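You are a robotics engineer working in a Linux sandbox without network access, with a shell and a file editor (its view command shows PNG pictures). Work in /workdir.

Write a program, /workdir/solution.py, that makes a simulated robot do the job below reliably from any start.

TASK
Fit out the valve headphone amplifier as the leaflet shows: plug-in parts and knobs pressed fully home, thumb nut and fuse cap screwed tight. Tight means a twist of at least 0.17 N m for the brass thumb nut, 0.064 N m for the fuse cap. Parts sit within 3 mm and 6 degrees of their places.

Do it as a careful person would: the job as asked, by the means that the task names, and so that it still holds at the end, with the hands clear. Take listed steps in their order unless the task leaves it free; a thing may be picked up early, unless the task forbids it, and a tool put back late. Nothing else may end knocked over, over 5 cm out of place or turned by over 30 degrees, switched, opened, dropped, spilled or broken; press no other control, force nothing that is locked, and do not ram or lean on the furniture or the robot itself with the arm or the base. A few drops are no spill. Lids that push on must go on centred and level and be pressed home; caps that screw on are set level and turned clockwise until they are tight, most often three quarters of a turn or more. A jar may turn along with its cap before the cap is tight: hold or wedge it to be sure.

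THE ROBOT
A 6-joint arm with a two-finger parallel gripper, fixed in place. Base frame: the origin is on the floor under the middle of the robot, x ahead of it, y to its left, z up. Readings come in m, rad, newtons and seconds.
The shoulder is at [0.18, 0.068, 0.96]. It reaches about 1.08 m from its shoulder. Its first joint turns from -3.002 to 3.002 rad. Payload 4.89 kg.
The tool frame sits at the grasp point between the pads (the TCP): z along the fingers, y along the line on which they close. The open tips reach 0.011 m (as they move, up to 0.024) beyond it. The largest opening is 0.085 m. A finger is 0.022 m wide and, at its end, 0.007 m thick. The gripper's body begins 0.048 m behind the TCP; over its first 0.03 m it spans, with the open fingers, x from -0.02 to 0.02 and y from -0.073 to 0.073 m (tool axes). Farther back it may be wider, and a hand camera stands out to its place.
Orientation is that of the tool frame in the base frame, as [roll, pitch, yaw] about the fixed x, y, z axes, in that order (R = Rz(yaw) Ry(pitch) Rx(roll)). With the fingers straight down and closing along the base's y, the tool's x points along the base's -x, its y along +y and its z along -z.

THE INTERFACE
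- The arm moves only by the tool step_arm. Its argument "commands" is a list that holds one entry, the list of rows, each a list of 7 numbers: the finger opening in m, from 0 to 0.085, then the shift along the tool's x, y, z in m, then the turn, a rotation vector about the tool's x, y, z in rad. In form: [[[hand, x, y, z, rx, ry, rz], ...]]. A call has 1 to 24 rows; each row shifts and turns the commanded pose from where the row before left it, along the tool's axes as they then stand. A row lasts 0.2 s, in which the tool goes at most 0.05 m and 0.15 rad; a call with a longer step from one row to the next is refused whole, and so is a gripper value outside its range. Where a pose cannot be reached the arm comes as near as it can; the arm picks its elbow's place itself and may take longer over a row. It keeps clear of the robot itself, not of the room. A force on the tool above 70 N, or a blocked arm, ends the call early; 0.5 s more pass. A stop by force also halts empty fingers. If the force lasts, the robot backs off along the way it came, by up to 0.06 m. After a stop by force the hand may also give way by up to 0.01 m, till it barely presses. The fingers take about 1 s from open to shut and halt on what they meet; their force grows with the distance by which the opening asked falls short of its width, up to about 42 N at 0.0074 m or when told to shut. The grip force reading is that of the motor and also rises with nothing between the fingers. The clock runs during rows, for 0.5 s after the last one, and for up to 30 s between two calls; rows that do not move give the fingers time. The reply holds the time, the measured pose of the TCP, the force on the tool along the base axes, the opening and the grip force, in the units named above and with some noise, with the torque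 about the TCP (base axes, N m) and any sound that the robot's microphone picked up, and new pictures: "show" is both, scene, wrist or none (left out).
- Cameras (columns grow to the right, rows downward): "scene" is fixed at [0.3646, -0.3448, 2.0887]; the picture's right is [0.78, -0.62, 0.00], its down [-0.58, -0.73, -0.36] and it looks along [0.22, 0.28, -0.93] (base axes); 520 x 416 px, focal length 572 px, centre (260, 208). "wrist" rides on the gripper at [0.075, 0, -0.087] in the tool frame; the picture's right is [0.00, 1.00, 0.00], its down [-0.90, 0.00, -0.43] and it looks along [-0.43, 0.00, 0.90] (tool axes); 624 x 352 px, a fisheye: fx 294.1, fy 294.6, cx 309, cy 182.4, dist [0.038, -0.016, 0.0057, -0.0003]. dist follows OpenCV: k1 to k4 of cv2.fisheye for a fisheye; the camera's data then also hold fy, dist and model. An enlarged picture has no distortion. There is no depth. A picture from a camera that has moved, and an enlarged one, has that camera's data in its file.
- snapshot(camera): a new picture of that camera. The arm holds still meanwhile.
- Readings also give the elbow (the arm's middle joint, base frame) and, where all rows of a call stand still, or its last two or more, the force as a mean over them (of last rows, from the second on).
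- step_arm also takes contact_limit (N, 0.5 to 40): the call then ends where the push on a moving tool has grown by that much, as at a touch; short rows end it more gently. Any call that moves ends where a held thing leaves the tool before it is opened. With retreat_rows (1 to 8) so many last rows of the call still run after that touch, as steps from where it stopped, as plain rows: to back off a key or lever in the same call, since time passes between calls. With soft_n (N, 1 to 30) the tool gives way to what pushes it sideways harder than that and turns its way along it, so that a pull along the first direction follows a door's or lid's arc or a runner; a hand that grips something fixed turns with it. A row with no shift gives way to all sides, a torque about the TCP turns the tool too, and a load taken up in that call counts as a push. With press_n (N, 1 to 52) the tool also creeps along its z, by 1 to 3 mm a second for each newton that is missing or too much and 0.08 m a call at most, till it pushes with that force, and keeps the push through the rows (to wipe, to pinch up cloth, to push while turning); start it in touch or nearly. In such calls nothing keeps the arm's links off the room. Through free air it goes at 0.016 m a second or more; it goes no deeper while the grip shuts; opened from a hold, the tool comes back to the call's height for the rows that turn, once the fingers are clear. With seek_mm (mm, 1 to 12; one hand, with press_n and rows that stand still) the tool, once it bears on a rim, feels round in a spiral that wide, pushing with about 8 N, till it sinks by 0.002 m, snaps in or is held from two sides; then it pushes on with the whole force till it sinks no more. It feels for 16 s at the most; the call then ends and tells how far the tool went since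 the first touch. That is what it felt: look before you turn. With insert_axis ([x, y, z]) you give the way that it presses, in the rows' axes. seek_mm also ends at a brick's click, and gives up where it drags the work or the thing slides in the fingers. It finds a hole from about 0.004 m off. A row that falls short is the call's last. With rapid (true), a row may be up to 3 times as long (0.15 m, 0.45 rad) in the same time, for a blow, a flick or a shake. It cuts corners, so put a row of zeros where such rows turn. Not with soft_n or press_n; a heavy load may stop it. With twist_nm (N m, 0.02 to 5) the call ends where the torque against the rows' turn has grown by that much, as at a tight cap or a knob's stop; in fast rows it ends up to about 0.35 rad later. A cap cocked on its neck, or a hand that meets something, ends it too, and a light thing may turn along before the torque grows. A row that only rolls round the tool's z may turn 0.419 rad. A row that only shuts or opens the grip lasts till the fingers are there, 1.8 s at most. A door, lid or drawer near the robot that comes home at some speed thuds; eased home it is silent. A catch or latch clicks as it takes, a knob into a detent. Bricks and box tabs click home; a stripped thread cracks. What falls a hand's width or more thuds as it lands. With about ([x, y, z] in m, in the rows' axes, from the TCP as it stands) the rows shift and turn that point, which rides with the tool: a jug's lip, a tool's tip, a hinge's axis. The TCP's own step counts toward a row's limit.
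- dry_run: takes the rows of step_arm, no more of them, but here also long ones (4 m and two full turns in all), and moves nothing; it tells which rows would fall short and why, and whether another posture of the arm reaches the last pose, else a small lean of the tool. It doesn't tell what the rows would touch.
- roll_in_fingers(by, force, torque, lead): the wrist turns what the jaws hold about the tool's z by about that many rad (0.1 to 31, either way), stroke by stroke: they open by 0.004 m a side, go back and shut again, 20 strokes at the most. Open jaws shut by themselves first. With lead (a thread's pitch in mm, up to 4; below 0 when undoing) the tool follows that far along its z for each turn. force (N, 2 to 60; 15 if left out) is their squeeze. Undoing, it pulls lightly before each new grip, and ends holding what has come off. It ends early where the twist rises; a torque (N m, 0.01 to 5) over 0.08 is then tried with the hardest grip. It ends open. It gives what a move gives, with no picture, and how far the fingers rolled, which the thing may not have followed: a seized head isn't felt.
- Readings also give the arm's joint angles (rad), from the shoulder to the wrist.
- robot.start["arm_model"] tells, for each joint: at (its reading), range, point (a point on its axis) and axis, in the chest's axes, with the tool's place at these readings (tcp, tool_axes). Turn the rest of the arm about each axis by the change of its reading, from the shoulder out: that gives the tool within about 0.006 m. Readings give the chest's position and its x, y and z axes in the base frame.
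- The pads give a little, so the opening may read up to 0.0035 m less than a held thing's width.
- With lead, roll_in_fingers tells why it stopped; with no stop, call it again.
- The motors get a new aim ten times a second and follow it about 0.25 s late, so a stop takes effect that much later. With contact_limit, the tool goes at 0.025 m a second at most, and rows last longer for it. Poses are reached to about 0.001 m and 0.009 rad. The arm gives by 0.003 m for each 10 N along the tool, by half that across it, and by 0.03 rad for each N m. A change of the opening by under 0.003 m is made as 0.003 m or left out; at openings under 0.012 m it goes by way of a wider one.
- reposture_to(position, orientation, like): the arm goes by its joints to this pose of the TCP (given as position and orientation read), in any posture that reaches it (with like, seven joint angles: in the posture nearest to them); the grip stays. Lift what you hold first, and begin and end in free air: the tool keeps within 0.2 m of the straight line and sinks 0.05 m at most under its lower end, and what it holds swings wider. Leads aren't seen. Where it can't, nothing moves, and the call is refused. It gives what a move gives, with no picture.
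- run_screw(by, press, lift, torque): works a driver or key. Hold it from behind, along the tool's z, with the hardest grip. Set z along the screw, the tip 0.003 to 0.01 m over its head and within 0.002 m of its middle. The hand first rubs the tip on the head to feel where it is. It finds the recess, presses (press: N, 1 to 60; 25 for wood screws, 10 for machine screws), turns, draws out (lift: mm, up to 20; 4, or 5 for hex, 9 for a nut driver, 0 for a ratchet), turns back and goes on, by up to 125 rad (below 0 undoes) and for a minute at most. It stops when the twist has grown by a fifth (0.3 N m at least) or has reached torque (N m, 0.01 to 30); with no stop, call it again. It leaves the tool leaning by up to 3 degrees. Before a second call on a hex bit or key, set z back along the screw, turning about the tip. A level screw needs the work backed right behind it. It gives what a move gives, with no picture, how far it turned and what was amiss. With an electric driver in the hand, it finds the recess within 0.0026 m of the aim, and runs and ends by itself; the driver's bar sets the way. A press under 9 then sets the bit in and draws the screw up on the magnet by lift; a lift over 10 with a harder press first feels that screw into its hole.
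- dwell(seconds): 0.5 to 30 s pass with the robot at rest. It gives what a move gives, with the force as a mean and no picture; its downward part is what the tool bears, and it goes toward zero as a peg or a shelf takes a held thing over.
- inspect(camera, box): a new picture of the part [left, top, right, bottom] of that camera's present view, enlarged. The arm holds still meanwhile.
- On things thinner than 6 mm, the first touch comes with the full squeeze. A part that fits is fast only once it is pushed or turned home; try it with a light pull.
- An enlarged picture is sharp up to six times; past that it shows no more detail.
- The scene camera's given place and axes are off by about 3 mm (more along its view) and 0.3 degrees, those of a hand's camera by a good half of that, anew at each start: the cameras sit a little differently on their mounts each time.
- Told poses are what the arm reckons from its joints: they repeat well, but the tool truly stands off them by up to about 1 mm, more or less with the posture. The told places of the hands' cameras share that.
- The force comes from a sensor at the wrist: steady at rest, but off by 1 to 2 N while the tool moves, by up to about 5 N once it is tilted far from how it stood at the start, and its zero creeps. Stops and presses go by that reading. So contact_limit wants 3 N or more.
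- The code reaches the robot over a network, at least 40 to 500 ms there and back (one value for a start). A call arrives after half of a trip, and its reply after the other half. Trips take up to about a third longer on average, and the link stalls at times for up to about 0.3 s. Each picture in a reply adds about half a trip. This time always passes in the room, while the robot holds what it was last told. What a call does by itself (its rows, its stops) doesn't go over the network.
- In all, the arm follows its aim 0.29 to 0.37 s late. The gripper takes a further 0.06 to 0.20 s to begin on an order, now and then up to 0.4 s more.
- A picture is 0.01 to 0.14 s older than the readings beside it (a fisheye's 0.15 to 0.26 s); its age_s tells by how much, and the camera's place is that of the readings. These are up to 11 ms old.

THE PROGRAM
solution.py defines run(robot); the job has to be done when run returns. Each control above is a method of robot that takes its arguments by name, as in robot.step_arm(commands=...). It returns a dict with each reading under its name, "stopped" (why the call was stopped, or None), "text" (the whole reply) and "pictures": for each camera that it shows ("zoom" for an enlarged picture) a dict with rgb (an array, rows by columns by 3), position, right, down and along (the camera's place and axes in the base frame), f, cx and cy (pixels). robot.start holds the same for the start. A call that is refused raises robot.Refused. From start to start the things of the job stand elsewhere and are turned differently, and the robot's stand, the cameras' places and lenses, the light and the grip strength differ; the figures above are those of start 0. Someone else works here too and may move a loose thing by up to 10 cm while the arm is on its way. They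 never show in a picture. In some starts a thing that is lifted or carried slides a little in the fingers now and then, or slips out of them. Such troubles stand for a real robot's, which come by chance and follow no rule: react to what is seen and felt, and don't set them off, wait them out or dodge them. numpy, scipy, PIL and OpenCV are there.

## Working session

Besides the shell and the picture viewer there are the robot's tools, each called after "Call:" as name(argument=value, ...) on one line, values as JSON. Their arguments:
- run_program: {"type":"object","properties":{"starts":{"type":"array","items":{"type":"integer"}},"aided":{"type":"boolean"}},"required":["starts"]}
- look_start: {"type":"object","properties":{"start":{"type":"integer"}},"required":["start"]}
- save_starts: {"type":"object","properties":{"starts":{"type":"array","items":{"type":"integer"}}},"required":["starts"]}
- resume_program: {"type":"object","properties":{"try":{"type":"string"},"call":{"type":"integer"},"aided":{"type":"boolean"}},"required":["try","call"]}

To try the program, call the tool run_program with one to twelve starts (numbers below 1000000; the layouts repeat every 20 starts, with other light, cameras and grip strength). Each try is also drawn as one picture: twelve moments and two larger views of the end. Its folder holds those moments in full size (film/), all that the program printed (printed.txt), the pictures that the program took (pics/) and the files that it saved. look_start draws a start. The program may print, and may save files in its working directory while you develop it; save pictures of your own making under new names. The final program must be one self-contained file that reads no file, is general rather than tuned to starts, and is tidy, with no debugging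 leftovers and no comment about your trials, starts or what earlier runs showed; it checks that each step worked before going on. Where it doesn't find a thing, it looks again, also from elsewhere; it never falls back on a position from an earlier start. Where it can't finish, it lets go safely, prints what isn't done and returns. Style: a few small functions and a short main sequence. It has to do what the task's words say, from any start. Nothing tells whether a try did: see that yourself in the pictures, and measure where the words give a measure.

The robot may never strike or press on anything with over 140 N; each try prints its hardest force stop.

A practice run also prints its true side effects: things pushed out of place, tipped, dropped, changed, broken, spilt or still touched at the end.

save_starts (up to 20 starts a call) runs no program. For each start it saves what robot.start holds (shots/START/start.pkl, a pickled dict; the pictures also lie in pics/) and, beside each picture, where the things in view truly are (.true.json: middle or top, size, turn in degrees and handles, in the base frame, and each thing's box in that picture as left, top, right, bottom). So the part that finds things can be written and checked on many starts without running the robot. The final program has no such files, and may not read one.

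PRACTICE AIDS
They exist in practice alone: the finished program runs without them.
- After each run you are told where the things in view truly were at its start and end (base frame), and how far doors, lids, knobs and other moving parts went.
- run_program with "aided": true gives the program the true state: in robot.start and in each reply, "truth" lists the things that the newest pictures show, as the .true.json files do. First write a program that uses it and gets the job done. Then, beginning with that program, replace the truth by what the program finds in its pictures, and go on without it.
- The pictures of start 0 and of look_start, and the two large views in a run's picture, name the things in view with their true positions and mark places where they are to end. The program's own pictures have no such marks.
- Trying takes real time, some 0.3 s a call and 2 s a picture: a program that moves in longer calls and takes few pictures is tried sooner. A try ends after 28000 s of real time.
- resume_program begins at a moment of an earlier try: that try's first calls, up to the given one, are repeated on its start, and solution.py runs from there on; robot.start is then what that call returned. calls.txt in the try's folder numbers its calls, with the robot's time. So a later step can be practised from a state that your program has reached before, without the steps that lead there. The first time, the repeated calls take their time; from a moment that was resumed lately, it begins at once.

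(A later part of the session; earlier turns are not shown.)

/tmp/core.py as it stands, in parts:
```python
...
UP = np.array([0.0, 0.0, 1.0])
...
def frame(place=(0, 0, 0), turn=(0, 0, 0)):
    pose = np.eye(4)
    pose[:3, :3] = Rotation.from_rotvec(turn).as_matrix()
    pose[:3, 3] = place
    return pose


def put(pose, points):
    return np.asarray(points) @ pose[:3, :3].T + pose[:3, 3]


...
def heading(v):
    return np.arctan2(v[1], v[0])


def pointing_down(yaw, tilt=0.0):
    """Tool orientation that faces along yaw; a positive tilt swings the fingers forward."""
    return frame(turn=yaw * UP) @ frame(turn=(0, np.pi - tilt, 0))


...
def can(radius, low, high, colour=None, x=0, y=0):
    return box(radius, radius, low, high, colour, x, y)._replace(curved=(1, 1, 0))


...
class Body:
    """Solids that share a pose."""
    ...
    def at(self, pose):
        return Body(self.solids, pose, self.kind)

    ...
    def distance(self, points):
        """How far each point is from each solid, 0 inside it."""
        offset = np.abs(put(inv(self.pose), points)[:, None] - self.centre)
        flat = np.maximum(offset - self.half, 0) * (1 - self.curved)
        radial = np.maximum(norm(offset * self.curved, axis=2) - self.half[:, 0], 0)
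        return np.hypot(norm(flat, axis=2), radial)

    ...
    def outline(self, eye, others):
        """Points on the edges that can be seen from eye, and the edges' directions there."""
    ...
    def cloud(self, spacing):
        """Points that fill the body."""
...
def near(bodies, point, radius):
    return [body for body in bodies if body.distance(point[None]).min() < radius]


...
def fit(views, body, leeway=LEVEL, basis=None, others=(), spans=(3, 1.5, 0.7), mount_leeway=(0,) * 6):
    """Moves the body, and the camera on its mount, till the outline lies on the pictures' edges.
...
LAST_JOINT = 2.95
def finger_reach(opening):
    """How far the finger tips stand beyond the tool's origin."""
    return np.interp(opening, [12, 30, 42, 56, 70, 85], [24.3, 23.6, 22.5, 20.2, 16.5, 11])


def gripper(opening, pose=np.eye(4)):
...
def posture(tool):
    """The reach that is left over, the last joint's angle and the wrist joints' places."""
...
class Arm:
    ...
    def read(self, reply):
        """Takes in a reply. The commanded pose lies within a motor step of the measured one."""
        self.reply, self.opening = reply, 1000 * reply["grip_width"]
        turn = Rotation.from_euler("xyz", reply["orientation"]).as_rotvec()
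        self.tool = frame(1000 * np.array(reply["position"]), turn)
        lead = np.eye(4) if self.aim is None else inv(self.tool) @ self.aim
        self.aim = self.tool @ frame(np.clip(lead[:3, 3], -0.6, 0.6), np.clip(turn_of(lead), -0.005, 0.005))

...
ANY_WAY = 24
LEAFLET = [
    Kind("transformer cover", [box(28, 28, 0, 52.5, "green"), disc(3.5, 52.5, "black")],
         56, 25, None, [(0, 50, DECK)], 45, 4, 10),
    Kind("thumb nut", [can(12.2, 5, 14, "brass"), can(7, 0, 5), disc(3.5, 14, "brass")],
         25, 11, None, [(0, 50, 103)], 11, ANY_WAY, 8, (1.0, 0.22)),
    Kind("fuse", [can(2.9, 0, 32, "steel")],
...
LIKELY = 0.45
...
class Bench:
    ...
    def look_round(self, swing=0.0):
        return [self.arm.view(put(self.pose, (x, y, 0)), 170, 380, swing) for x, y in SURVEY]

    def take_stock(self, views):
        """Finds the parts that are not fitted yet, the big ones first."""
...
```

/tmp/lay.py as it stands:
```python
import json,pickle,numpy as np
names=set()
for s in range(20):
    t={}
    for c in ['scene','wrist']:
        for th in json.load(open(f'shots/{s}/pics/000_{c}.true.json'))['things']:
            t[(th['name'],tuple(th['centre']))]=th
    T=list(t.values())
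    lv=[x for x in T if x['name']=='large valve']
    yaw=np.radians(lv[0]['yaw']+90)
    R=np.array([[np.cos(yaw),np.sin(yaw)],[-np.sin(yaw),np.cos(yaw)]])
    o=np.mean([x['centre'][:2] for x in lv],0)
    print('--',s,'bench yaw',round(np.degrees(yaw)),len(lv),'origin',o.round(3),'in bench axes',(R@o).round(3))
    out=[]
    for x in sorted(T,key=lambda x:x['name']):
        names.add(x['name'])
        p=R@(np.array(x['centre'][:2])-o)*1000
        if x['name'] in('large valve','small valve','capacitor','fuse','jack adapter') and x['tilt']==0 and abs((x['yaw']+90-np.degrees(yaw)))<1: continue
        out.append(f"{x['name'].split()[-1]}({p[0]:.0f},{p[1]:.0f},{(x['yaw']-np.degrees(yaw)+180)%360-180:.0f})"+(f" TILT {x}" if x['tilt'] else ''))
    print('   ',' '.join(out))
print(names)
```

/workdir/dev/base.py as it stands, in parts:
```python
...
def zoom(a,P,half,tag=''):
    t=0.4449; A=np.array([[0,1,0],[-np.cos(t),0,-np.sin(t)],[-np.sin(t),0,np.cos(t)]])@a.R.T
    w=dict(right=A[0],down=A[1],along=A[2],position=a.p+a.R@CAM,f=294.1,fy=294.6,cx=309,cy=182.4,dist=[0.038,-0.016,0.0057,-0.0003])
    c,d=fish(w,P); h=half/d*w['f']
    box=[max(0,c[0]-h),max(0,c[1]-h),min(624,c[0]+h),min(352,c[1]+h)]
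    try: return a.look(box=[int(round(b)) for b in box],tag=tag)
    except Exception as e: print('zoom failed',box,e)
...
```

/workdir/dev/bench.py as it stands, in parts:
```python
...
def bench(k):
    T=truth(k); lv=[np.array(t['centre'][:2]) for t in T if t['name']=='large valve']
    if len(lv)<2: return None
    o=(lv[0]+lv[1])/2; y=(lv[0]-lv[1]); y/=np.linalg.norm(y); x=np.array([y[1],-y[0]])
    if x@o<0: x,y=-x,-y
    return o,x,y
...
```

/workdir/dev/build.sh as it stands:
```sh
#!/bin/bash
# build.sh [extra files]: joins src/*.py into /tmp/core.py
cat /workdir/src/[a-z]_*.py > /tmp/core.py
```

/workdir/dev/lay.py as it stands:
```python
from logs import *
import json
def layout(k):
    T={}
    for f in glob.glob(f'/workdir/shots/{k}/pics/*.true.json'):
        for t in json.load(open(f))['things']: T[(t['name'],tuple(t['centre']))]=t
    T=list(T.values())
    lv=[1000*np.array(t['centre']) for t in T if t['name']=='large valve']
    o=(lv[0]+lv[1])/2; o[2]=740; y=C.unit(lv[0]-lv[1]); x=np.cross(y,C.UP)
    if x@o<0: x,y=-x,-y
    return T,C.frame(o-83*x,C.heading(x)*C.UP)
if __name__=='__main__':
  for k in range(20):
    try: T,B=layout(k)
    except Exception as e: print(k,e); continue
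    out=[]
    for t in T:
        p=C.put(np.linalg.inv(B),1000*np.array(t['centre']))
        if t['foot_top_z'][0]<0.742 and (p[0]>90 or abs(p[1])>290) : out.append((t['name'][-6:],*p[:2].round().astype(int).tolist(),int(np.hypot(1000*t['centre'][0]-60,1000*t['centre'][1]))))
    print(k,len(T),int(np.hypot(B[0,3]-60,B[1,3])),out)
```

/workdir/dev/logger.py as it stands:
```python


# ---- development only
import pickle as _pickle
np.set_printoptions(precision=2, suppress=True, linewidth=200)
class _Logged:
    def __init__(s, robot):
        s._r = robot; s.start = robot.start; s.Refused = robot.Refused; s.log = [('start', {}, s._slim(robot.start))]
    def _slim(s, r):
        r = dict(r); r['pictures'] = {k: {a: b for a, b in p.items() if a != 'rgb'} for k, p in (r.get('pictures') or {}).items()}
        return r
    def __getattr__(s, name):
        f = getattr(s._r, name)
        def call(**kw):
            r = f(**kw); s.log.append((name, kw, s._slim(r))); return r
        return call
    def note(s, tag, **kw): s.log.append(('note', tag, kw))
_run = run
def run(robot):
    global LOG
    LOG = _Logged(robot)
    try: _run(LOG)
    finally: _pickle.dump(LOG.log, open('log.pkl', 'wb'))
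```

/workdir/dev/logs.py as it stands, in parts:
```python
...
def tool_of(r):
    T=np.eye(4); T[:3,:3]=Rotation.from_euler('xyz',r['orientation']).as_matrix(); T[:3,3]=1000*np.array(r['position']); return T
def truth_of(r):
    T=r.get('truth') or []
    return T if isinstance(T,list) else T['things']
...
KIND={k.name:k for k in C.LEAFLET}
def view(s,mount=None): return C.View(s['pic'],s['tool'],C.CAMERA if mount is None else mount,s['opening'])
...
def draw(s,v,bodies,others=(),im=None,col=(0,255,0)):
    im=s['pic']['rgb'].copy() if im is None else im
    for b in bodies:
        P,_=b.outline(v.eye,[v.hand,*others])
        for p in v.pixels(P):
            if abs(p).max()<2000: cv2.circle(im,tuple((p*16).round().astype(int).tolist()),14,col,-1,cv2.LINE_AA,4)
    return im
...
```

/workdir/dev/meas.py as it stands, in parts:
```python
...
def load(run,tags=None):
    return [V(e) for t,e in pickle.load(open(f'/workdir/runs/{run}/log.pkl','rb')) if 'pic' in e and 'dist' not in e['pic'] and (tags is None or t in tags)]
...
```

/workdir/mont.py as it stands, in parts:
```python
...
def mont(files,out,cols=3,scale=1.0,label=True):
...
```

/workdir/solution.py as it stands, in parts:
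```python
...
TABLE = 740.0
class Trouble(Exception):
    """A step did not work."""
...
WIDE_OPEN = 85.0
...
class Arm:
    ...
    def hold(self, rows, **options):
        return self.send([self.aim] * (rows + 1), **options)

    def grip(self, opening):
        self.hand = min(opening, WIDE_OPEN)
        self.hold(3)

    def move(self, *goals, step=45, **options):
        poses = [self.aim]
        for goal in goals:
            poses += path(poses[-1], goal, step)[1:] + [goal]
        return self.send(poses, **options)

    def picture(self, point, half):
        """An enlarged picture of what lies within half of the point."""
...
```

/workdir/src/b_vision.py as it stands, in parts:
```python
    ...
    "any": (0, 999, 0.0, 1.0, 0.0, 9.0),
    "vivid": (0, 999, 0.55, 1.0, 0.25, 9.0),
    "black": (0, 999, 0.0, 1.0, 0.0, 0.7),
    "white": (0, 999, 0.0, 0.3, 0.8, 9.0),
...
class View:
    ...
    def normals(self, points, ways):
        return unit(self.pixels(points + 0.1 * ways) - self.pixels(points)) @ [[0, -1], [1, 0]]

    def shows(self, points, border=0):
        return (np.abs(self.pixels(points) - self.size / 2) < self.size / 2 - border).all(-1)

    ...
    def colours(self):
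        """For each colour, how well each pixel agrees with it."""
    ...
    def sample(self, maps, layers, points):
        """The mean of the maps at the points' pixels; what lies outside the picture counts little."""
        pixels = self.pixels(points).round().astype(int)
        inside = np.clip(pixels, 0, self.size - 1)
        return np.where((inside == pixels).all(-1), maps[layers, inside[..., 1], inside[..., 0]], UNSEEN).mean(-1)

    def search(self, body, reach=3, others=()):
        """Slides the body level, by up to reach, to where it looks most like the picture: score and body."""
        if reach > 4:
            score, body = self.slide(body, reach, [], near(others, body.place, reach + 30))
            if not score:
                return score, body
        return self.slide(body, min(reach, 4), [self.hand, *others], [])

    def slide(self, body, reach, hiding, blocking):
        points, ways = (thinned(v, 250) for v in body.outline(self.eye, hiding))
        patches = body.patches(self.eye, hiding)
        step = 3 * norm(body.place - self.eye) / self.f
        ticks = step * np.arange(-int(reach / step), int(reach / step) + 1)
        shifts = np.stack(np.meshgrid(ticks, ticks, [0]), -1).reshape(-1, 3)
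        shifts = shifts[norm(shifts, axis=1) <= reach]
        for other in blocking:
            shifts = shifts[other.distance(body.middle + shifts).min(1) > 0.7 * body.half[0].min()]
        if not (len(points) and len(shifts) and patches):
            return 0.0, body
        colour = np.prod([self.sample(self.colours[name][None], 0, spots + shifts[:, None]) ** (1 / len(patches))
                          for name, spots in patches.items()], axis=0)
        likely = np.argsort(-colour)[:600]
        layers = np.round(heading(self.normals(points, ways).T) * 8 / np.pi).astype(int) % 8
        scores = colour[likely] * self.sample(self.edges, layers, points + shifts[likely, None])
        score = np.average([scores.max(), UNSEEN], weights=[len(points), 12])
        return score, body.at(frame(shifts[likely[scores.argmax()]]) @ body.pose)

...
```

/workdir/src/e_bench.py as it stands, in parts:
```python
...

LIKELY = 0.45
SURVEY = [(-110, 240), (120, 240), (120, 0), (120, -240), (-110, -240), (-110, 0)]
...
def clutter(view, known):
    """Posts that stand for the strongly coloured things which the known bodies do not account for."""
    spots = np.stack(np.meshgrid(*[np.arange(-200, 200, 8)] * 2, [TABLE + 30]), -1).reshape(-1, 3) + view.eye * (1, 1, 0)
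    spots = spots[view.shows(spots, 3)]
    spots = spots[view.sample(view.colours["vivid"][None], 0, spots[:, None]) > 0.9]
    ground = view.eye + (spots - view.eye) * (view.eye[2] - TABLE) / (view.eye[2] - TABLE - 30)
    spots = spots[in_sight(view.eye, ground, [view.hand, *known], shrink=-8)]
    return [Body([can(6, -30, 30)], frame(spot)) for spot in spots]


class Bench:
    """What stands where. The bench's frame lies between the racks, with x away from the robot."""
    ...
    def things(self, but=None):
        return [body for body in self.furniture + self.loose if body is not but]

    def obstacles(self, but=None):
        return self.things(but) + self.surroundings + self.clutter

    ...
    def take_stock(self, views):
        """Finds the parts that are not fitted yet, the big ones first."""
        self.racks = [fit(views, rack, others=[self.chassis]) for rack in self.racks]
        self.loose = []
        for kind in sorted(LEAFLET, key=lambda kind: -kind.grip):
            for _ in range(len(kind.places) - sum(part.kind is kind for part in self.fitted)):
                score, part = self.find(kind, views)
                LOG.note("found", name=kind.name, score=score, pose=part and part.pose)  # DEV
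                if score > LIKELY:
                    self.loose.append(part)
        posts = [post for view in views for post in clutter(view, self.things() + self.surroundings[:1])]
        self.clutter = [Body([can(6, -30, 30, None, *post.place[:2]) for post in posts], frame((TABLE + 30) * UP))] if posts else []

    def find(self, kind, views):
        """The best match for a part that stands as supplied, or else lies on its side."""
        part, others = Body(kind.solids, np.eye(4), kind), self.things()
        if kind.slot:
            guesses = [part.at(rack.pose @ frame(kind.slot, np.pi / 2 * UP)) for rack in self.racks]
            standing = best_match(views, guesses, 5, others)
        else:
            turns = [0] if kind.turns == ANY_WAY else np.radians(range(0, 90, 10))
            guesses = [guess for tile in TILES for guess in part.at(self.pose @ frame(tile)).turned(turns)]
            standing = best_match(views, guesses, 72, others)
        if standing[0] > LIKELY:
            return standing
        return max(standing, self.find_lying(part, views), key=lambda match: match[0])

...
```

View /tmp/a.png

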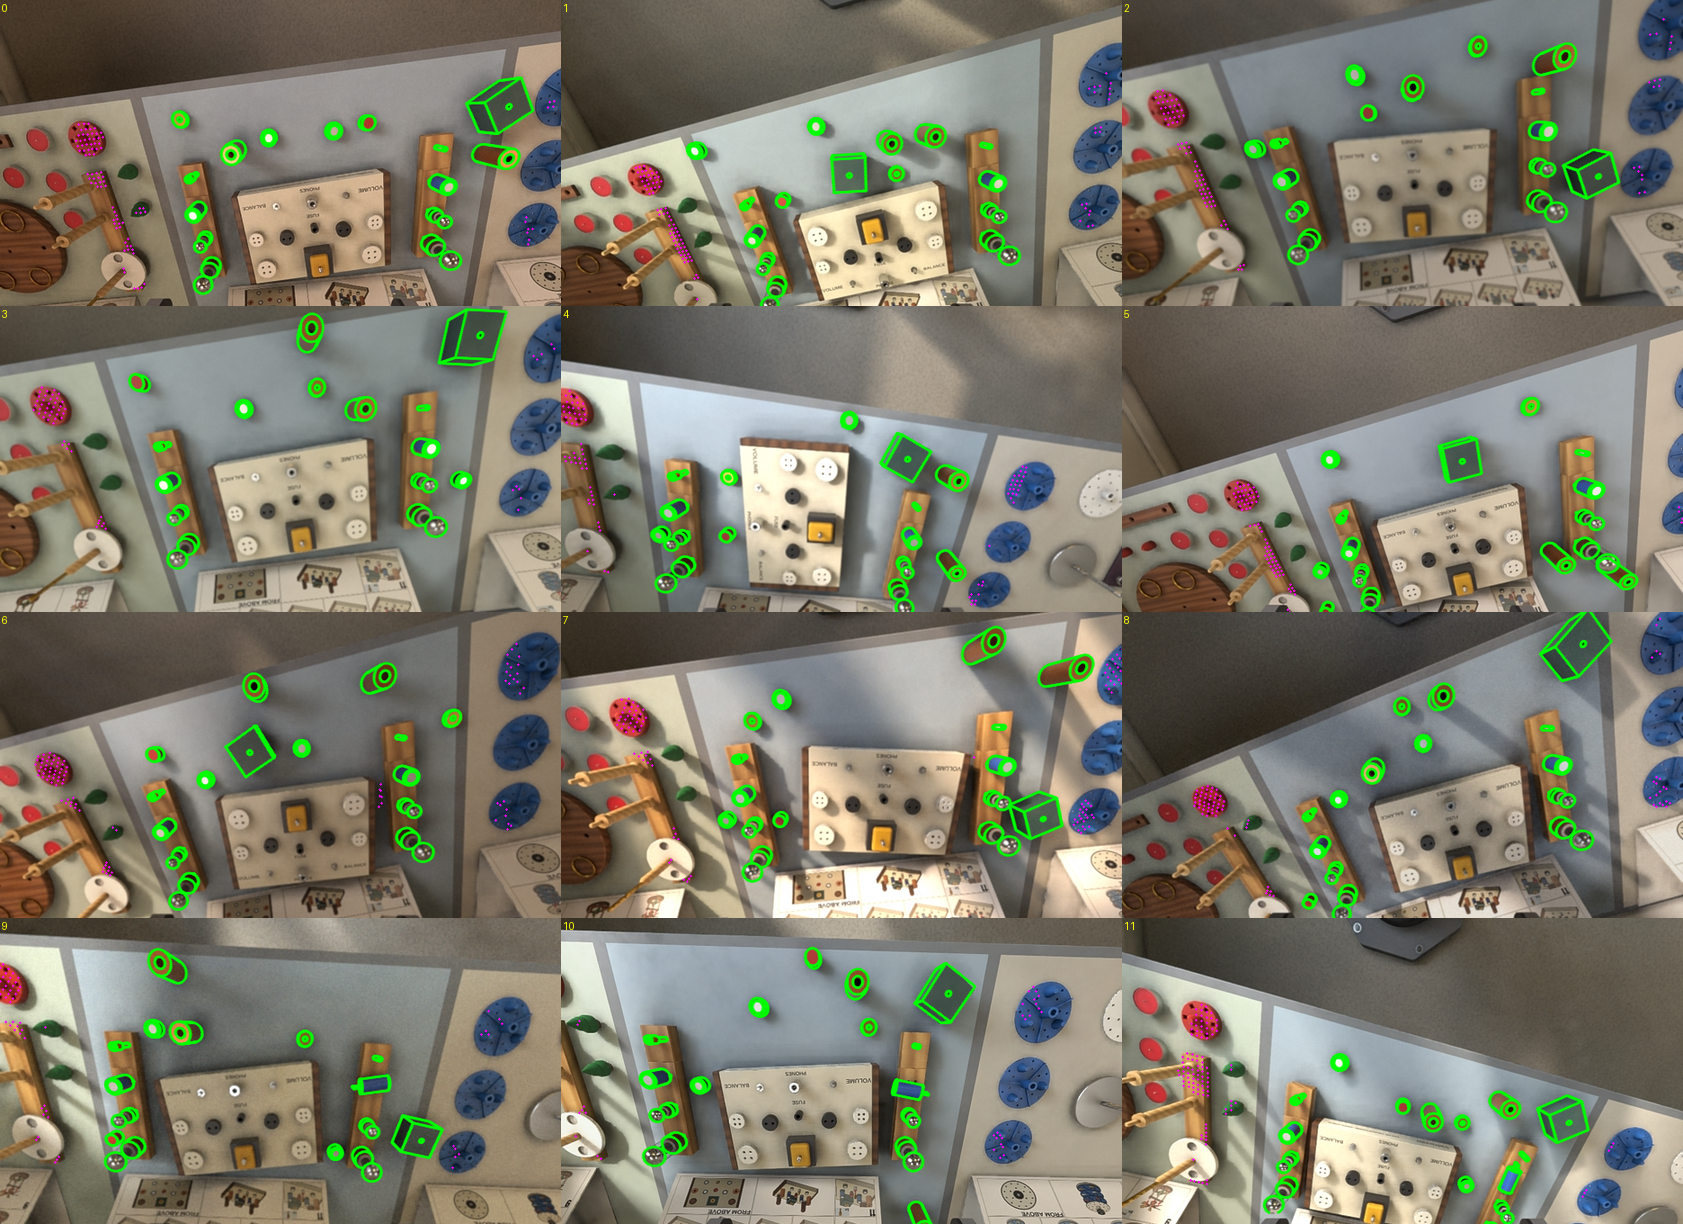

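```bash
cd /workdir; python3 - <<'E'
s=open('src/b_vision.py').read()
s=s.replace('''    "vivid": (0, 999, 0.55, 1.0, 0.25, 9.0),\n''','''    "vivid": (0, 999, 0.6, 1.0, 0.25, 9.0),\n    "leaf": (125, 40, 0.3, 1.0, 0.1, 9.0),\n''')
open('src/b_vision.py','w').write(s)
s=open('src/e_bench.py').read()
s=s.replace("LIKELY = 0.45","LIKELY = 0.38")
s=s.replace('''    spots = spots[view.sample(view.colours["vivid"][None], 0, spots[:, None]) > 0.9]
''','''    colourful = np.maximum(view.colours["vivid"], view.colours["leaf"])
    spots = spots[view.sample(colourful[None], 0, spots[:, None]) > 0.8]
''')
s=s.replace("    return [Body([can(6, -30, 30)], frame(spot)) for spot in spots]","    return [Body([can(5, -30, 30)], frame(spot)) for spot in spots]")
a=s.index("        posts = [post for view"); b=s.index("    def find(self")
s=s[:a]+'''        known = self.things() + self.surroundings[:1]
        self.clutter = [post for view in views for post in clutter(view, known)
                        if self.surroundings[1].distance(post.place[None]).min() > 0]

'''+s[b:]
open('src/e_bench.py','w').write(s)
E
cat > src/f_plan.py <<'E'


# ---------------------------------------------------------------- planning

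ROLLS = np.arange(ANY_WAY) * 2 * np.pi / ANY_WAY
PITCHES = np.radians([0, 7, -7, 14, -14, 21, -21, 30, -30, 40, -40, 50, -50, 60, -60])
SLACK = 12

# grasp: the tool's pose in the part's frame; target: the pose that the part is to have
Plan = namedtuple("Plan", "cost part grasp target")


def raised(pose, height):
    return frame(height * UP) @ pose


def grasp_on(part, roll, pitch):
    """A tool pose in the part's frame, with the pads round its upper end and clear of what it lies on."""
    kind = part.kind
    corner = 4 * np.cos(pitch) + 11 * abs(np.sin(pitch))
    grasp = (frame((part.top - kind.depth + corner) * UP) @ pointing_down(roll, pitch)
             @ frame((4 - finger_reach(kind.grip)) * UP))
    if not part.upright:
        below = 4 * abs(np.sin(pitch)) + 11 * np.cos(pitch) + 1.5 - part.half[0, 0]
        grasp = frame(max(below, 0) * part.pose[2, :3]) @ grasp
    return grasp


def awkwardness(tool, hand, bodies):
    """How ill a tool pose suits the arm and how near the hand, given as points, comes to the bodies."""
    spare, roll, wrist = posture(raised(tool, 50))
    if spare < 0 or abs(roll) > LAST_JOINT - 0.1 or tool[2, 2] > -0.45:
        return np.inf
    points, wrist = put(tool, hand), wrist - 50 * UP
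    gaps = [np.minimum(body.distance(points).min(0), body.distance(wrist).min(0) - 65) for body in bodies]
    return 100 * np.exp(-np.concatenate(gaps) / 3).sum() + 30 * np.exp(-spare / 20) + 0.3 * roll ** 2


def plan(bench, part, target, pitches=PITCHES):
    """The grasp that best suits both the part's present pose and its target."""
    kind = part.kind
    hand = gripper(kind.grip + SLACK).cloud(10)
    here, there = (near(bench.obstacles(but=part), pose[:3, 3], 260) for pose in (part.pose, target))
    rolls = ROLLS + (0 if part.upright else heading(part.pose[2]))
    level = rolls[::ANY_WAY // 4] if not part.curved[0, 0] else rolls if part.upright else rolls[::ANY_WAY // 2]
    best = Plan(np.inf, part, None, None)
    for pitch in pitches:
        lean = 60 * pitch ** 2
        if lean > best.cost:
            break
        leaving = {}
        for k in np.flatnonzero(np.isin(rolls, level)):
            grasp = grasp_on(part, rolls[k], pitch)
            taking = lean + awkwardness(part.pose @ grasp, hand, here)
            for turn in range(0, ANY_WAY, ANY_WAY // kind.turns) if taking < best.cost else ():
                turned, way = target @ frame(turn=ROLLS[turn] * UP), (k + turn) % ANY_WAY
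                if way not in leaving:
                    leaving[way] = awkwardness(turned @ grasp, hand, there)
                if taking + leaving[way] < best.cost:
                    best = Plan(taking + leaving[way], part, grasp, turned)
    return best
E
cat > dev/t13.py <<'E'
from logs import *
from lay import layout
import time
from multiprocessing import Pool
def bench_of(k):
    T,B=layout(k); b=C.Bench.__new__(C.Bench); b.pose=B; b.fitted=[]; b.clutter=[C.Body([C.can(14,0,60)],B@C.frame((x,-330,0))) for x in(-112,-42)]
    bodies=[x for x in map(body_of,T) if x is not None]
    b.chassis=[x for x in bodies if x.kind is None][0]; b.loose=[x for x in bodies if x.kind]
    for p in b.loose:
        if p.kind.turns==24: p.pose[:3,:3]=B[:3,:3]
    for t in T:
        if t['name']=='capacitor' and t['tilt']>80: b.lying=t
    b.racks=[C.Body(C.RACK,B@C.frame((0,y,0))) for y in(215,-215)]
    b.surroundings=[C.Body(C.STAND,B@C.frame((145,-80 if k in(6,12,13,16) else 40 if k==14 else 0,5),(0,-np.pi/3,0))),C.Body(C.SURROUNDINGS,B)]
    return b
def gap(tool,op,bodies):
    P=C.put(tool,C.gripper(op).cloud(3)); return min(b.distance(P).min() for b in bodies)
def one(k):
    b=bench_of(k); out=[]; t0=time.time()
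    for kind in C.LEAFLET:
        for place in kind.places:
            target=b.chassis.pose@C.frame(place)
            plans=[C.plan(b,p,target,[0] if kind.thread else C.PITCHES) for p in b.loose if p.kind is kind]
            if not plans: b.fitted.append(C.Body(kind.solids,target,kind)); continue
            pl=min(plans,key=lambda p:p.cost)
            if pl.grasp is None: out.append(kind.name+' NONE')
            else:
                obs=C.near(b.things(pl.part)+b.clutter+b.surroundings[:1],pl.part.place,250); o2=C.near(b.obstacles(pl.part),target[:3,3],250)
                g1,g2=gap(pl.part.pose@pl.grasp,kind.grip+12,obs),gap(pl.target@pl.grasp,kind.grip+12,o2); pitch=np.degrees(np.arccos(-pl.grasp[2,2]))
                if min(g1,g2)<5 or pitch>10 or pl.cost>100: out.append('%s c%.0f p%.0f g%.0f/%.0f'%(kind.name[:3]+kind.name[-1],pl.cost,pitch,g1,g2))
            b.loose.remove(pl.part); b.fitted.append(pl.part.at(target))
    return '%d %.0fs '%(k,time.time()-t0)+' | '.join(out)
if __name__=='__main__':
  with Pool(2) as p:
    for r in p.imap(one,range(20)): print(r)
E
dev/build.sh; cd dev; OMP_NUM_THREADS=1 python3 t13.py
```

```text
Traceback (most recent call last):
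  File "/workdir/dev/t13.py", line 2, in <module>
    from lay import layout
  File "/tmp/lay.py", line 6, in <module>
    for th in json.load(open(f'shots/{s}/pics/000_{c}.true.json'))['things']:
                        ~~~~^^^^^^^^^^^^^^^^^^^^^^^^^^^^^^^^^^^^^
FileNotFoundError: [Errno 2] No such file or directory: 'shots/0/pics/000_scene.true.json'
```

```bash
cd /workdir/dev; mkdir -p /tmp/old; mv /tmp/*.py /tmp/old/; ./build.sh; OMP_NUM_THREADS=1 python3 t13.py
```

```text
0 34s thut c52 p0 g22/4 | fuse c19 p14 g12/6
1 28s thut c53 p0 g16/4
2 34s thut c52 p0 g30/4 | fuse c21 p14 g12/6
3 28s thut c52 p0 g20/4
4 29s thut c52 p0 g23/4
5 26s thut c53 p0 g19/4
6 27s thut c52 p0 g58/4 | fusp c111 p0 g24/11
7 34s thut c52 p0 g29/4 | lare c8 p14 g60/26
8 27s thut c52 p0 g21/4
9 33s thut c52 p0 g37/4 | fuse c19 p14 g12/6
10 34s thut c52 pnan g21/4 | fuse c20 p14 g12/6
11 26s thut c52 p0 g19/4 | fusp c38 pnan g4/11
12 36s thut c52 p0 g25/4 | fuse c20 p14 g12/6 | lare c5 p14 g31/26
13 29s thut c53 p0 g17/4 | fuse c19 p14 g12/6 | valn c16 p21 g23/11
14 32s thut c52 p0 g27/4 | fuse c19 p14 g12/6
15 30s thut c56 p0 g11/4 | fuse c19 p14 g12/6
16 34s thut c52 p0 g26/4 | fuse c19 p14 g12/6 | valn c21 p21 g18/11 | lare c6 p14 g46/33
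17 27s thut c52 p0 g42/4
18 26s thut c54 p0 g60/4 | lare c4 p14 g53/33
19 29s thut c52 p0 g30/4 | fuse c19 p14 g12/6/workdir/dev/t13.py:29: RuntimeWarning: invalid value encountered in arccos
  g1,g2=gap(pl.part.pose@pl.grasp,kind.grip+12,obs),gap(pl.target@pl.grasp,kind.grip+12,o2); pitch=np.degrees(np.arccos(-pl.grasp[2,2]))
/workdir/dev/t13.py:29: RuntimeWarning: invalid value encountered in arccos
  g1,g2=gap(pl.part.pose@pl.grasp,kind.grip+12,obs),gap(pl.target@pl.grasp,kind.grip+12,o2); pitch=np.degrees(np.arccos(-pl.grasp[2,2]))
```

```bash
cd /workdir; sed -i 's/lean = 60 \* pitch/lean = 150 * pitch/' src/f_plan.py; cat > src/g_work.py <<'E'


# ---------------------------------------------------------------- handling

def travel(bench, goal, load=None):
    """Takes the tool up, across and down to the goal, just high enough to clear everything."""
    arm, bodies = bench.arm, bench.obstacles()
    points = gripper(max(arm.hand, arm.opening)).cloud(10)
    points = np.vstack([points, load.cloud(8)]) if load else points
    for height in np.arange(TABLE + 110, TABLE + 360, 15):
        start, end = (raised(pose, max(0, height - pose[2, 3])) for pose in (arm.aim, goal))
        if all(body.distance(put(pose, points)).min() > 14
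               for pose in path(start, end, 20) for body in near(bodies, pose[:3, 3], 170)):
            break
    if not arm.move(start, end, goal):
        raise Trouble("the way is blocked")


def check_hold(arm, kind):
    if abs(arm.opening - kind.grip) > 2.5:
        raise Trouble("it is not in the fingers")


def pick(bench, part, grasp):
    """Measures the part from close by, grips and lifts it. Gives the part as held, in the tool's frame."""
    arm, kind, others = bench.arm, part.kind, bench.things(but=part)
    arm.hand = kind.grip + SLACK
    travel(bench, raised(part.pose @ grasp, kind.depth + 35))
    view = arm.picture(put(part.pose, part.top / 2 * UP), part.top / 2 + 35)
    score, seen = view.search(part, 15, others)
    LOG.note("pick", name=kind.name, score=score, was=part.pose, seen=seen.pose, mount=arm.mount)  # DEV
    if score < LIKELY:
        raise Trouble("it is not where it was")
    is_round = part.upright and part.curved[0, 0]
    part.pose = fit([view], seen, (20, 20, 0, 0, 0, 0 if is_round else 0.3), frame(seen.middle), others).pose
    LOG.note("fitted", pose=part.pose)  # DEV
    arm.move(raised(part.pose @ grasp, kind.depth + 8))
    if not arm.move(part.pose @ grasp, contact_limit=6):
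        raise Trouble("the fingers met something")
    arm.grip(0)
    check_hold(arm, kind)
    held = part.at(inv(arm.tool) @ part.pose)
    held.pose[1, 3] = 0
    bench.loose.remove(part)
    arm.move(raised(arm.aim, kind.entry + 15 if kind.slot else 20), step=10)
    check_hold(arm, kind)
    return held


def in_hand(arm, held):
    """Looks how the part sits in the fingers now."""
    part = held.at(arm.tool @ held.pose)
    view = arm.picture(put(part.pose, part.top / 2 * UP), part.top / 2 + 25)
    seen = fit([view], part, (2, 0, 5, 0, 0.1, 0), arm.tool, spans=(4, 2, 1, 0.6))
    LOG.note("hand", name=held.kind.name, score=view.search(part, 0)[0], after=view.search(seen, 0)[0], held=held.pose, seen=inv(arm.tool) @ seen.pose)  # DEV
    return held


def recheck_chassis(bench, point, load):
    """Measures the chassis again from close by. Gives the change of its pose."""
    view, others = bench.arm.picture(point, 100), [load, *bench.things(but=bench.chassis)]
    seen = fit([view], bench.chassis, (3, 3, 0, 0, 0, 0.01), frame(point), others)
    score = view.search(seen, 0, others)[0]
    LOG.note("chassis", score=score, was=bench.chassis.pose, seen=seen.pose, point=point)  # DEV
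    if score < LIKELY:
        raise Trouble("the chassis is not where it was")
    change = seen.pose @ inv(bench.chassis.pose)
    for body in (bench.chassis, *bench.fitted):
        body.pose = change @ body.pose
    return change


def seat(arm, kind, home):
    """Lowers the held part into its place and pushes it as far as it goes."""
    down = (-home[2, :3]).tolist()
    arm.move(raised(home, kind.entry + 4))
    arm.move(raised(home, -1), contact_limit=5)
    if arm.place[2] - home[2, 3] > 1.5:
        arm.hold(3, press_n=kind.push, seek_mm=3, insert_axis=down)
    if kind.push > 10:
        arm.hold(8, press_n=kind.push, insert_axis=down)
    arm.hold(5, press_n=2, insert_axis=down)
    LOG.note("seat", name=kind.name, off=arm.place - home[:3, 3])  # DEV


def tighten(arm, kind):
    pitch, torque = kind.thread
    for _ in range(4):
        arm.read(arm.robot.roll_in_fingers(by=31, force=30, torque=torque, lead=pitch))
        if "torque asked for" in (arm.reply["stopped"] or ""):
            return
    raise Trouble("it does not tighten")


def install(bench, held, target):
    arm, kind = bench.arm, held.kind
    travel(bench, raised(target @ inv(held.pose), kind.entry + 20), held)
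    check_hold(arm, kind)
    held = in_hand(arm, held)
    target = recheck_chassis(bench, target[:3, 3], held.at(arm.tool @ held.pose)) @ target
    seat(arm, kind, target @ inv(held.pose))
    if kind.thread:
        tighten(arm, kind)
    arm.grip(kind.grip + SLACK)
    arm.move(raised(arm.aim, kind.depth + 35), step=20)
    part, others = held.at(target), bench.things()
    view = arm.picture(put(target, part.top / 2 * UP), part.top / 2 + 35)
    seen = fit([view], part, (0, 0, 5, 0, 0, 0), others=others)
    LOG.note("done", name=kind.name, score=view.search(part, 0, others)[0], after=view.search(seen, 0, others)[0], pose=target, dz=seen.place[2] - target[2, 3])  # DEV
    bench.fitted.append(part)


def fit_part(bench, kind, place):
    arm = bench.arm
    for attempt in range(3):
        try:
            target = bench.chassis.pose @ frame(place)
            plans = [plan(bench, part, target, [0] if kind.thread else PITCHES) for part in bench.loose if part.kind is kind]
            best = min(plans, key=lambda option: option.cost, default=None)
            if best is None or best.grasp is None:
                raise Trouble("it is not to be found or not to be reached")
            LOG.note("plan", name=kind.name, cost=best.cost, grasp=best.grasp, target=best.target)  # DEV
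            return install(bench, pick(bench, best.part, best.grasp), best.target)
        except Trouble as trouble:
            print(f"{kind.name}: {trouble}")
            LOG.note("trouble", name=kind.name, what=str(trouble))  # DEV
            if arm.hand == 0:
                arm.grip(kind.grip + SLACK)
            arm.move(raised(arm.aim, TABLE + 260 - arm.place[2]))
            arm.hand = WIDE_OPEN
            bench.take_stock(bench.look_round())
    raise Trouble(f"the {kind.name} is not fitted")


def run(robot):
    arm = Arm(robot)
    try:
        bench = Bench(arm)
        for kind in LEAFLET:
            for place in kind.places:
                fit_part(bench, kind, place)
    except Trouble as trouble:
        print(f"Not finished: {trouble}")
    arm.move(raised(arm.aim, 60))
E
cat > dev/mk.sh <<'E'
#!/bin/bash
cd /workdir; dev/build.sh; cat src/[a-z]_*.py dev/logger.py > solution.py; python3 -c "import ast;ast.parse(open('solution.py').read())"; wc -l solution.py
E
chmod +x dev/mk.sh; dev/mk.sh
```

```text
875 solution.py
```

Call:
run_program(starts=[40,42], aided=true)

```text
start 40: the program ran to its end; ended at 225 s after 73 calls; force stops 0; side effects: none; picture: runs/011_start40/film.png
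truly, at the start (base frame, m): amplifier chassis middle [0.818, -0.032, 0.797], turned -87.0 degrees; valve screen middle [0.718, 0.282, 0.778], turned 59.0 degrees; valve screen middle [0.661, -0.158, 0.778], turned 156.0 degrees; transformer cover middle [0.643, 0.281, 0.766], turned -150.0 degrees; large valve middle [0.87, 0.19, 0.815], turned -90.0 degrees; small valve middle [0.81, 0.19, 0.796], turned -90.0 degrees; capacitor middle [0.752, 0.19, 0.791], turned -90.0 degrees; control knob middle [0.647, -0.097, 0.749], turned -131.0 degrees; large valve middle [0.87, -0.24, 0.815], turned -90.0 degrees; small valve middle [0.81, -0.24, 0.796], turned -90.0 degrees; capacitor middle [0.752, -0.24, 0.791], turned -90.0 degrees; control knob middle [0.65, 0.016, 0.749], turned -97.0 degrees; brass thumb nut middle [0.602, -0.244, 0.747], turned -62.0 degrees; fuse cap middle [0.643, 0.072, 0.752], turned -7.0 degrees; jack adapter middle [0.695, -0.24, 0.77], turned -90.0 degrees
truly, at the end (base frame, m): amplifier chassis middle [0.818, -0.032, 0.797], turned -87.0 degrees; valve screen middle [0.718, 0.282, 0.778], turned 59.0 degrees; valve screen middle [0.661, -0.158, 0.778], turned 156.0 degrees; transformer cover middle [0.869, -0.029, 0.816], turned -177.0 degrees; fuse middle [0.695, 0.19, 0.778], turned -90.0 degrees; large valve middle [0.87, 0.19, 0.815], turned -90.0 degrees; small valve middle [0.81, 0.19, 0.796], turned -90.0 degrees; capacitor middle [0.752, 0.19, 0.791], turned -90.0 degrees; control knob middle [0.647, -0.097, 0.749], turned -131.0 degrees; large valve middle [0.87, -0.24, 0.815], turned -90.0 degrees; small valve middle [0.81, -0.24, 0.796], turned -90.0 degrees; capacitor middle [0.752, -0.24, 0.791], turned -90.0 degrees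; control knob middle [0.65, 0.016, 0.749], turned -97.0 degrees; brass thumb nut middle [0.602, -0.244, 0.747], turned -62.0 degrees; fuse cap middle [0.643, 0.072, 0.752], turned -7.0 degrees; jack adapter middle [0.695, -0.24, 0.77], turned -90.0 degrees
transformer cover: the chassis is not where it was
transformer cover: it is not where it was
transformer cover: it is not where it was
Not finished: the transformer cover is not fitted

start 42: the program ran to its end; ended at 213 s after 69 calls; force stops 0; side effects: none; picture: runs/011_start42/film.png
truly, at the start (base frame, m): amplifier chassis middle [0.813, -0.128, 0.797], turned -96.0 degrees; valve screen middle [0.657, 0.113, 0.778], turned -142.0 degrees; valve screen middle [0.656, -0.105, 0.778], turned -31.0 degrees; transformer cover middle [0.844, 0.188, 0.766], turned 19.0 degrees; fuse middle [0.695, 0.09, 0.778], turned -90.0 degrees; large valve middle [0.87, 0.09, 0.815], turned -90.0 degrees; small valve middle [0.81, 0.09, 0.796], turned -90.0 degrees; capacitor middle [0.752, 0.09, 0.791], turned -90.0 degrees; control knob middle [0.619, -0.192, 0.749], turned 40.0 degrees; large valve middle [0.87, -0.34, 0.815], turned -90.0 degrees; small valve middle [0.81, -0.34, 0.796], turned -90.0 degrees; capacitor middle [0.752, -0.34, 0.791], turned -90.0 degrees; control knob middle [0.697, -0.398, 0.749], turned 158.0 degrees; brass thumb nut middle [0.615, 0.008, 0.747], turned -55.0 degrees; fuse cap middle [0.677, -0.183, 0.752], turned 113.0 degrees; jack adapter middle [0.695, -0.34, 0.77], turned -90.0 degrees
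truly, at the end (base frame, m): amplifier chassis middle [0.813, -0.128, 0.797], turned -96.0 degrees; valve screen middle [0.657, 0.113, 0.778], turned -142.0 degrees; valve screen middle [0.656, -0.105, 0.778], turned -31.0 degrees; transformer cover middle [0.861, -0.135, 0.83], turned -6.0 degrees; fuse middle [0.695, 0.09, 0.778], turned -90.0 degrees; large valve middle [0.87, 0.09, 0.815], turned -90.0 degrees; small valve middle [0.81, 0.09, 0.796], turned -90.0 degrees; capacitor middle [0.752, 0.09, 0.791], turned -90.0 degrees; control knob middle [0.619, -0.192, 0.749], turned 40.0 degrees; large valve middle [0.87, -0.34, 0.815], turned -90.0 degrees; small valve middle [0.81, -0.34, 0.796], turned -90.0 degrees; capacitor middle [0.752, -0.34, 0.791], turned -90.0 degrees; control knob middle [0.697, -0.398, 0.749], turned 158.0 degrees; brass thumb nut middle [0.615, 0.008, 0.747], turned -55.0 degrees; fuse cap middle [0.677, -0.183, 0.752], turned 113.0 degrees; jack adapter middle [0.695, -0.34, 0.77], turned -90.0 degrees
transformer cover: the chassis is not where it was
transformer cover: it is not to be found or not to be reached
transformer cover: it is not to be found or not to be reached
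Not finished: the transformer cover is not fitted
```

```bash
cd /workdir/dev; cat > rv.py <<'E'
from logs import *
def events(run):
    """notes with the newest picture before them"""
    d=f'/workdir/runs/{run}'; log=pickle.load(open(d+'/log.pkl','rb')); files=sorted(glob.glob(d+'/pics/*zoom.png'),key=lambda f:int(f.split('/')[-1].split('_')[0])); k=-1; call=-1; shot=None; out=[]; mount=C.CAMERA
    for name,kw,r in log:
        if name=='note':
            mount=r.get('mount',mount); out.append(dict(r,tag=kw,shot=shot,call=call,t=last['t'],mount=mount,last=last)); continue
        call+=1
        if 'position' in r: last=r
        if 'zoom' in r['pictures']:
            k+=1; shot=dict(meta=r['pictures']['zoom'],file=files[k],tool=tool_of(last),opening=1000*last['grip_width'],truth=truth_of(r))
    return out
def load(e):
    s=e['shot']; s['pic']=dict(s['meta'],rgb=np.array(Image.open(s['file']).convert('RGB'))); return s,view(s,e['mount'])
def calls(run,a=0,b=9999):
    log=[x for x in pickle.load(open(f'/workdir/runs/{run}/log.pkl','rb'))]; c=-1
    for name,kw,r in log:
        if name=='note':
            if a<=c<=b: print('    note',kw,{k:(round(float(v),2) if isinstance(v,float) else v) for k,v in r.items() if not (isinstance(v,np.ndarray) and v.ndim==2)})
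            continue
        c+=1
        if a<=c<=b:
            o={k:v for k,v in kw.items() if k not in('commands','camera','insert_axis')}
            if 'position' in r: print(c,name[:4],len(kw['commands'][0]) if 'commands' in kw else '',o,'t',r['t'],1000*np.array(r['position']),'F',r['wrist_force'],'w %.1f'%(1000*r['grip_width']),r.get('heard',''),(r['stopped'] or '')[:150])
            else: print(c,name)
if __name__=='__main__': calls(sys.argv[1],*map(int,sys.argv[2:]))
E
python3 rv.py 011_start40 22 42; python3 - <<'E'
from rv import *
ims=[]
for run in('011_start40','011_start42'):
    for e in events(run):
        if e['tag']=='pick': kind=KIND[e['name']]
        if e['tag']=='fitted': s,v=load(e); ims.append(draw(s,v,[C.Body(kind.solids,e['pose'])]))
        if e['tag']=='hand': s,v=load(e); held=C.Body(kind.solids,v.tool@e['held']); ims.append(draw(s,v,[held]))
        if e['tag']=='chassis': s,v=load(e); ims.append(draw(s,v,[C.Body(C.CHASSIS,e['seen'])],[held])); break
mont(ims,'/tmp/a.png',3,0.8)
E
```

```text
22 step 2 {} t 67.5 [643.4 281.2 820.5] F [0.1, 0.2, 0.0] w 68.3  
23 step 2 {'contact_limit': 6} t 69.9 [643.3 281.5 788. ] F [-0.7, 0.5, -0.3] w 68.3  
24 step 3 {} t 71.9 [643.3 281.5 788.1] F [-0.6, 0.4, -0.1] w 55.9  
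25 step 4 {} t 73.6 [643.4 281.7 807.9] F [-0.8, 0.7, -1.9] w 55.9  
26 step 16 {} t 78.3 [868.  -30.4 903.2] F [-0.3, 0.1, -1.6] w 55.9  
27 inspect
    note hand {'name': 'transformer cover', 'score': 0.36, 'after': 0.87}
28 inspect
    note chassis {'score': 0.19, 'point': array([867.3 , -29.91, 790.  ])}
    note trouble {'name': 'transformer cover', 'what': 'the chassis is not where it was'}
29 step 3 {} t 81.6 [868.  -30.2 903.2] F [-0.2, 0.2, -0.6] w 68.3  
30 step 4 {} t 83.3 [867.8 -30.1 999.8] F [-0.4, 0.4, -0.5] w 68.3  
31 step 9 {} t 86.1 [ 646.2  206.6 1024.3] F [-0.7, 0.2, -0.2] w 85.2  
32 inspect
33 step 7 {} t 88.8 [ 875.5  208.1 1024.3] F [-0.7, 0.0, -0.3] w 85.2  
34 inspect
35 step 7 {} t 91.6 [ 874.4  -24.  1024.3] F [-0.3, 0.7, -0.5] w 85.2  
36 inspect
37 step 7 {} t 94.3 [ 848.4 -248.3 1019.3] F [-0.5, 0.4, -0.7] w 85.2  
38 inspect
39 step 6 {} t 96.8 [ 646.1 -253.4 1023.8] F [0.3, 0.8, -0.7] w 85.2  
40 inspect
41 step 7 {} t 99.4 [ 644.5  -22.7 1024. ] F [-0.1, -0.1, -0.3] w 85.2  
42 inspect
    note found {'name': 'transformer cover', 'score': 0.46}
    note found {'name': 'valve screen', 'score': 0.83}
    note found {'name': 'valve screen', 'score': 0.78}
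    note found {'name': 'large valve', 'score': 0.75}
    note found {'name': 'large valve', 'score': 0.65}
    note found {'name': 'knob', 'score': 0.9}
    note found {'name': 'knob', 'score': 0.79}
    note found {'name': 'thumb nut', 'score': 0.75}
    note found {'name': 'capacitor', 'score': 0.82}
    note found {'name': 'capacitor', 'score': 0.8}
    note found {'name': 'fuse cap', 'score': 0.85}
    note found {'name': 'small valve', 'score': 0.81}
    note found {'name': 'small valve', 'score': 0.81}
    note found {'name': 'jack adapter', 'score': 0.79}
    note found {'name': 'fuse', 'score': 0.71}
    note plan {'name': 'transformer cover', 'cost': 116.11}
```

View /tmp/a.png

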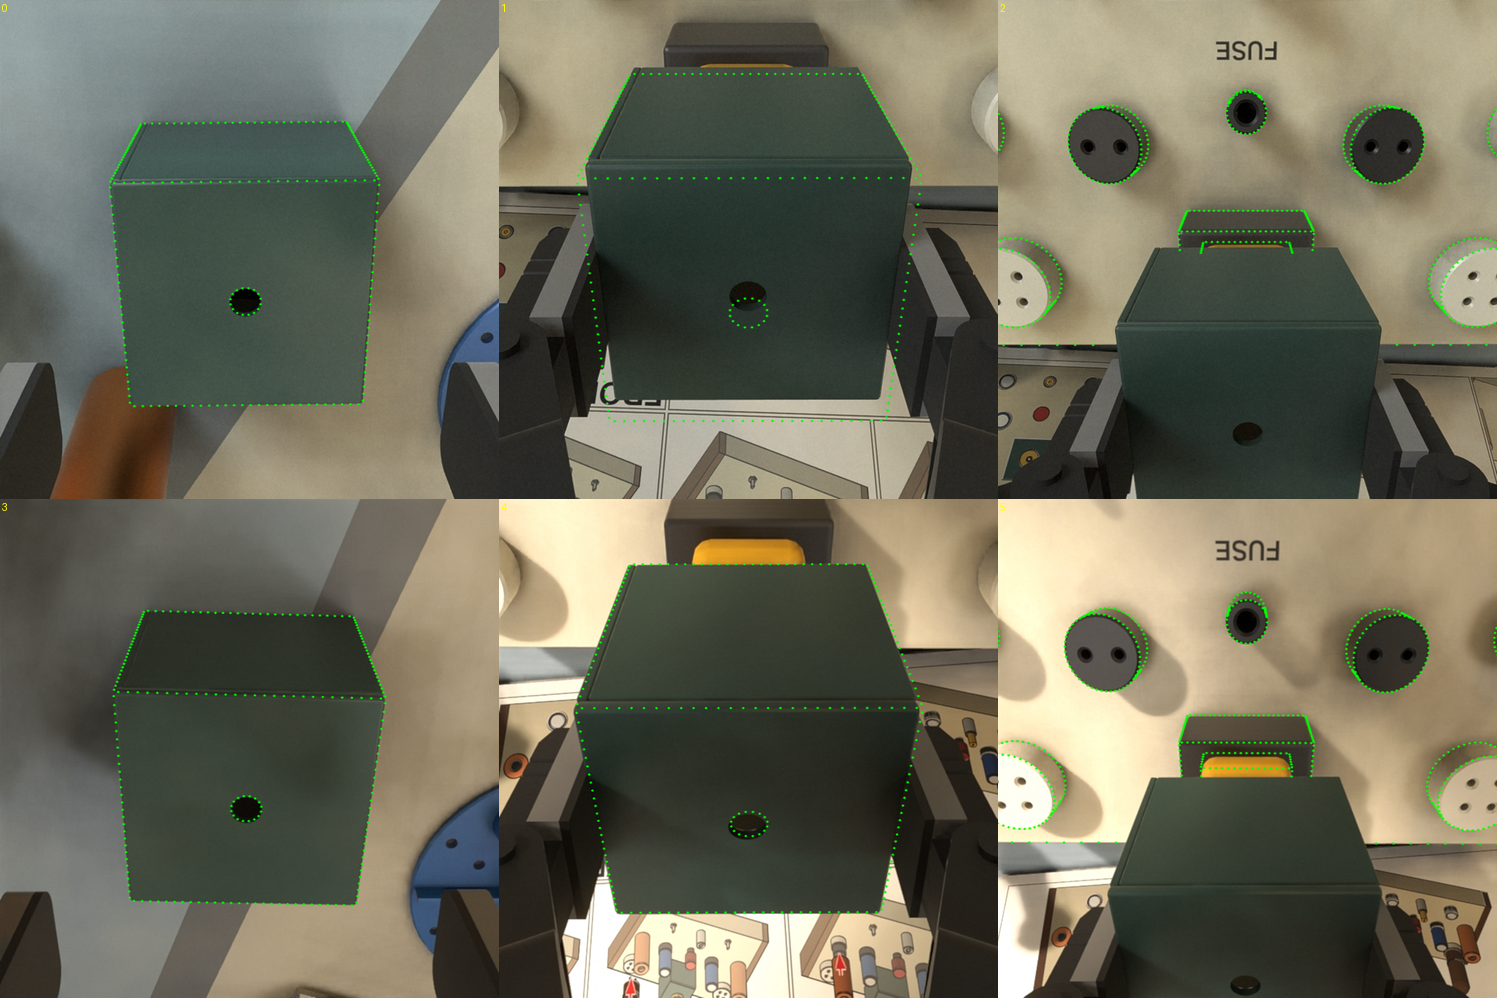

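```bash
cd /workdir; python3 - <<'E'
s=open('src/b_vision.py').read()
s=s.replace('''        layers = np.round(heading(self.normals(points, ways).T) * 8 / np.pi).astype(int) % 8
        scores = colour[likely] * self.sample(self.edges, layers, points + shifts[likely, None])
''','''        scores = colour[likely] * self.sample(self.edges, self.directions(points, ways), points + shifts[likely, None])
''')
s=s.replace('''    def shows(self''','''    def directions(self, points, ways):
        return np.round(heading(self.normals(points, ways).T) * 8 / np.pi).astype(int) % 8

    def shows(self''')
s=s.replace('''    def search(self''','''    def agreement(self, body, others=()):
        """The share of the body's outline, as far as it is in view, that has an edge in the picture."""
        points, ways = body.outline(self.eye, [self.hand, *others])
        points, ways = points[self.shows(points, 2)], ways[self.shows(points, 2)]
        return self.sample(self.edges, self.directions(points, ways), points) if len(points) > 8 else 0.0

    def search(self''')
open('src/b_vision.py','w').write(s)
s=open('src/g_work.py').read()
s=s.replace("score=view.search(part, 0)[0], after=view.search(seen, 0)[0], held=held.pose, seen=inv(arm.tool) @ seen.pose)  # DEV\n    return held","score=view.agreement(part), after=view.agreement(seen), held=held.pose, seen=inv(arm.tool) @ seen.pose)  # DEV\n    ends = [(0, 0, 0), (0, 0, part.top)]\n    has_slid = norm(put(seen.pose, ends) - put(part.pose, ends), axis=1).max() > 1.5\n    return held.at(inv(arm.tool) @ seen.pose) if has_slid and view.agreement(seen) > view.agreement(part) else held")
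s=s.replace("score = view.search(seen, 0, others)[0]","score = view.agreement(seen, others)")
s=s.replace("score=view.search(part, 0, others)[0], after=view.search(seen, 0, others)[0]","score=view.agreement(part, others), after=view.agreement(seen, others)")
s=s.replace("for attempt in range(3):","for attempt in range(2):")
open('src/g_work.py','w').write(s)
E
dev/mk.sh
```

```text
885 solution.py
```

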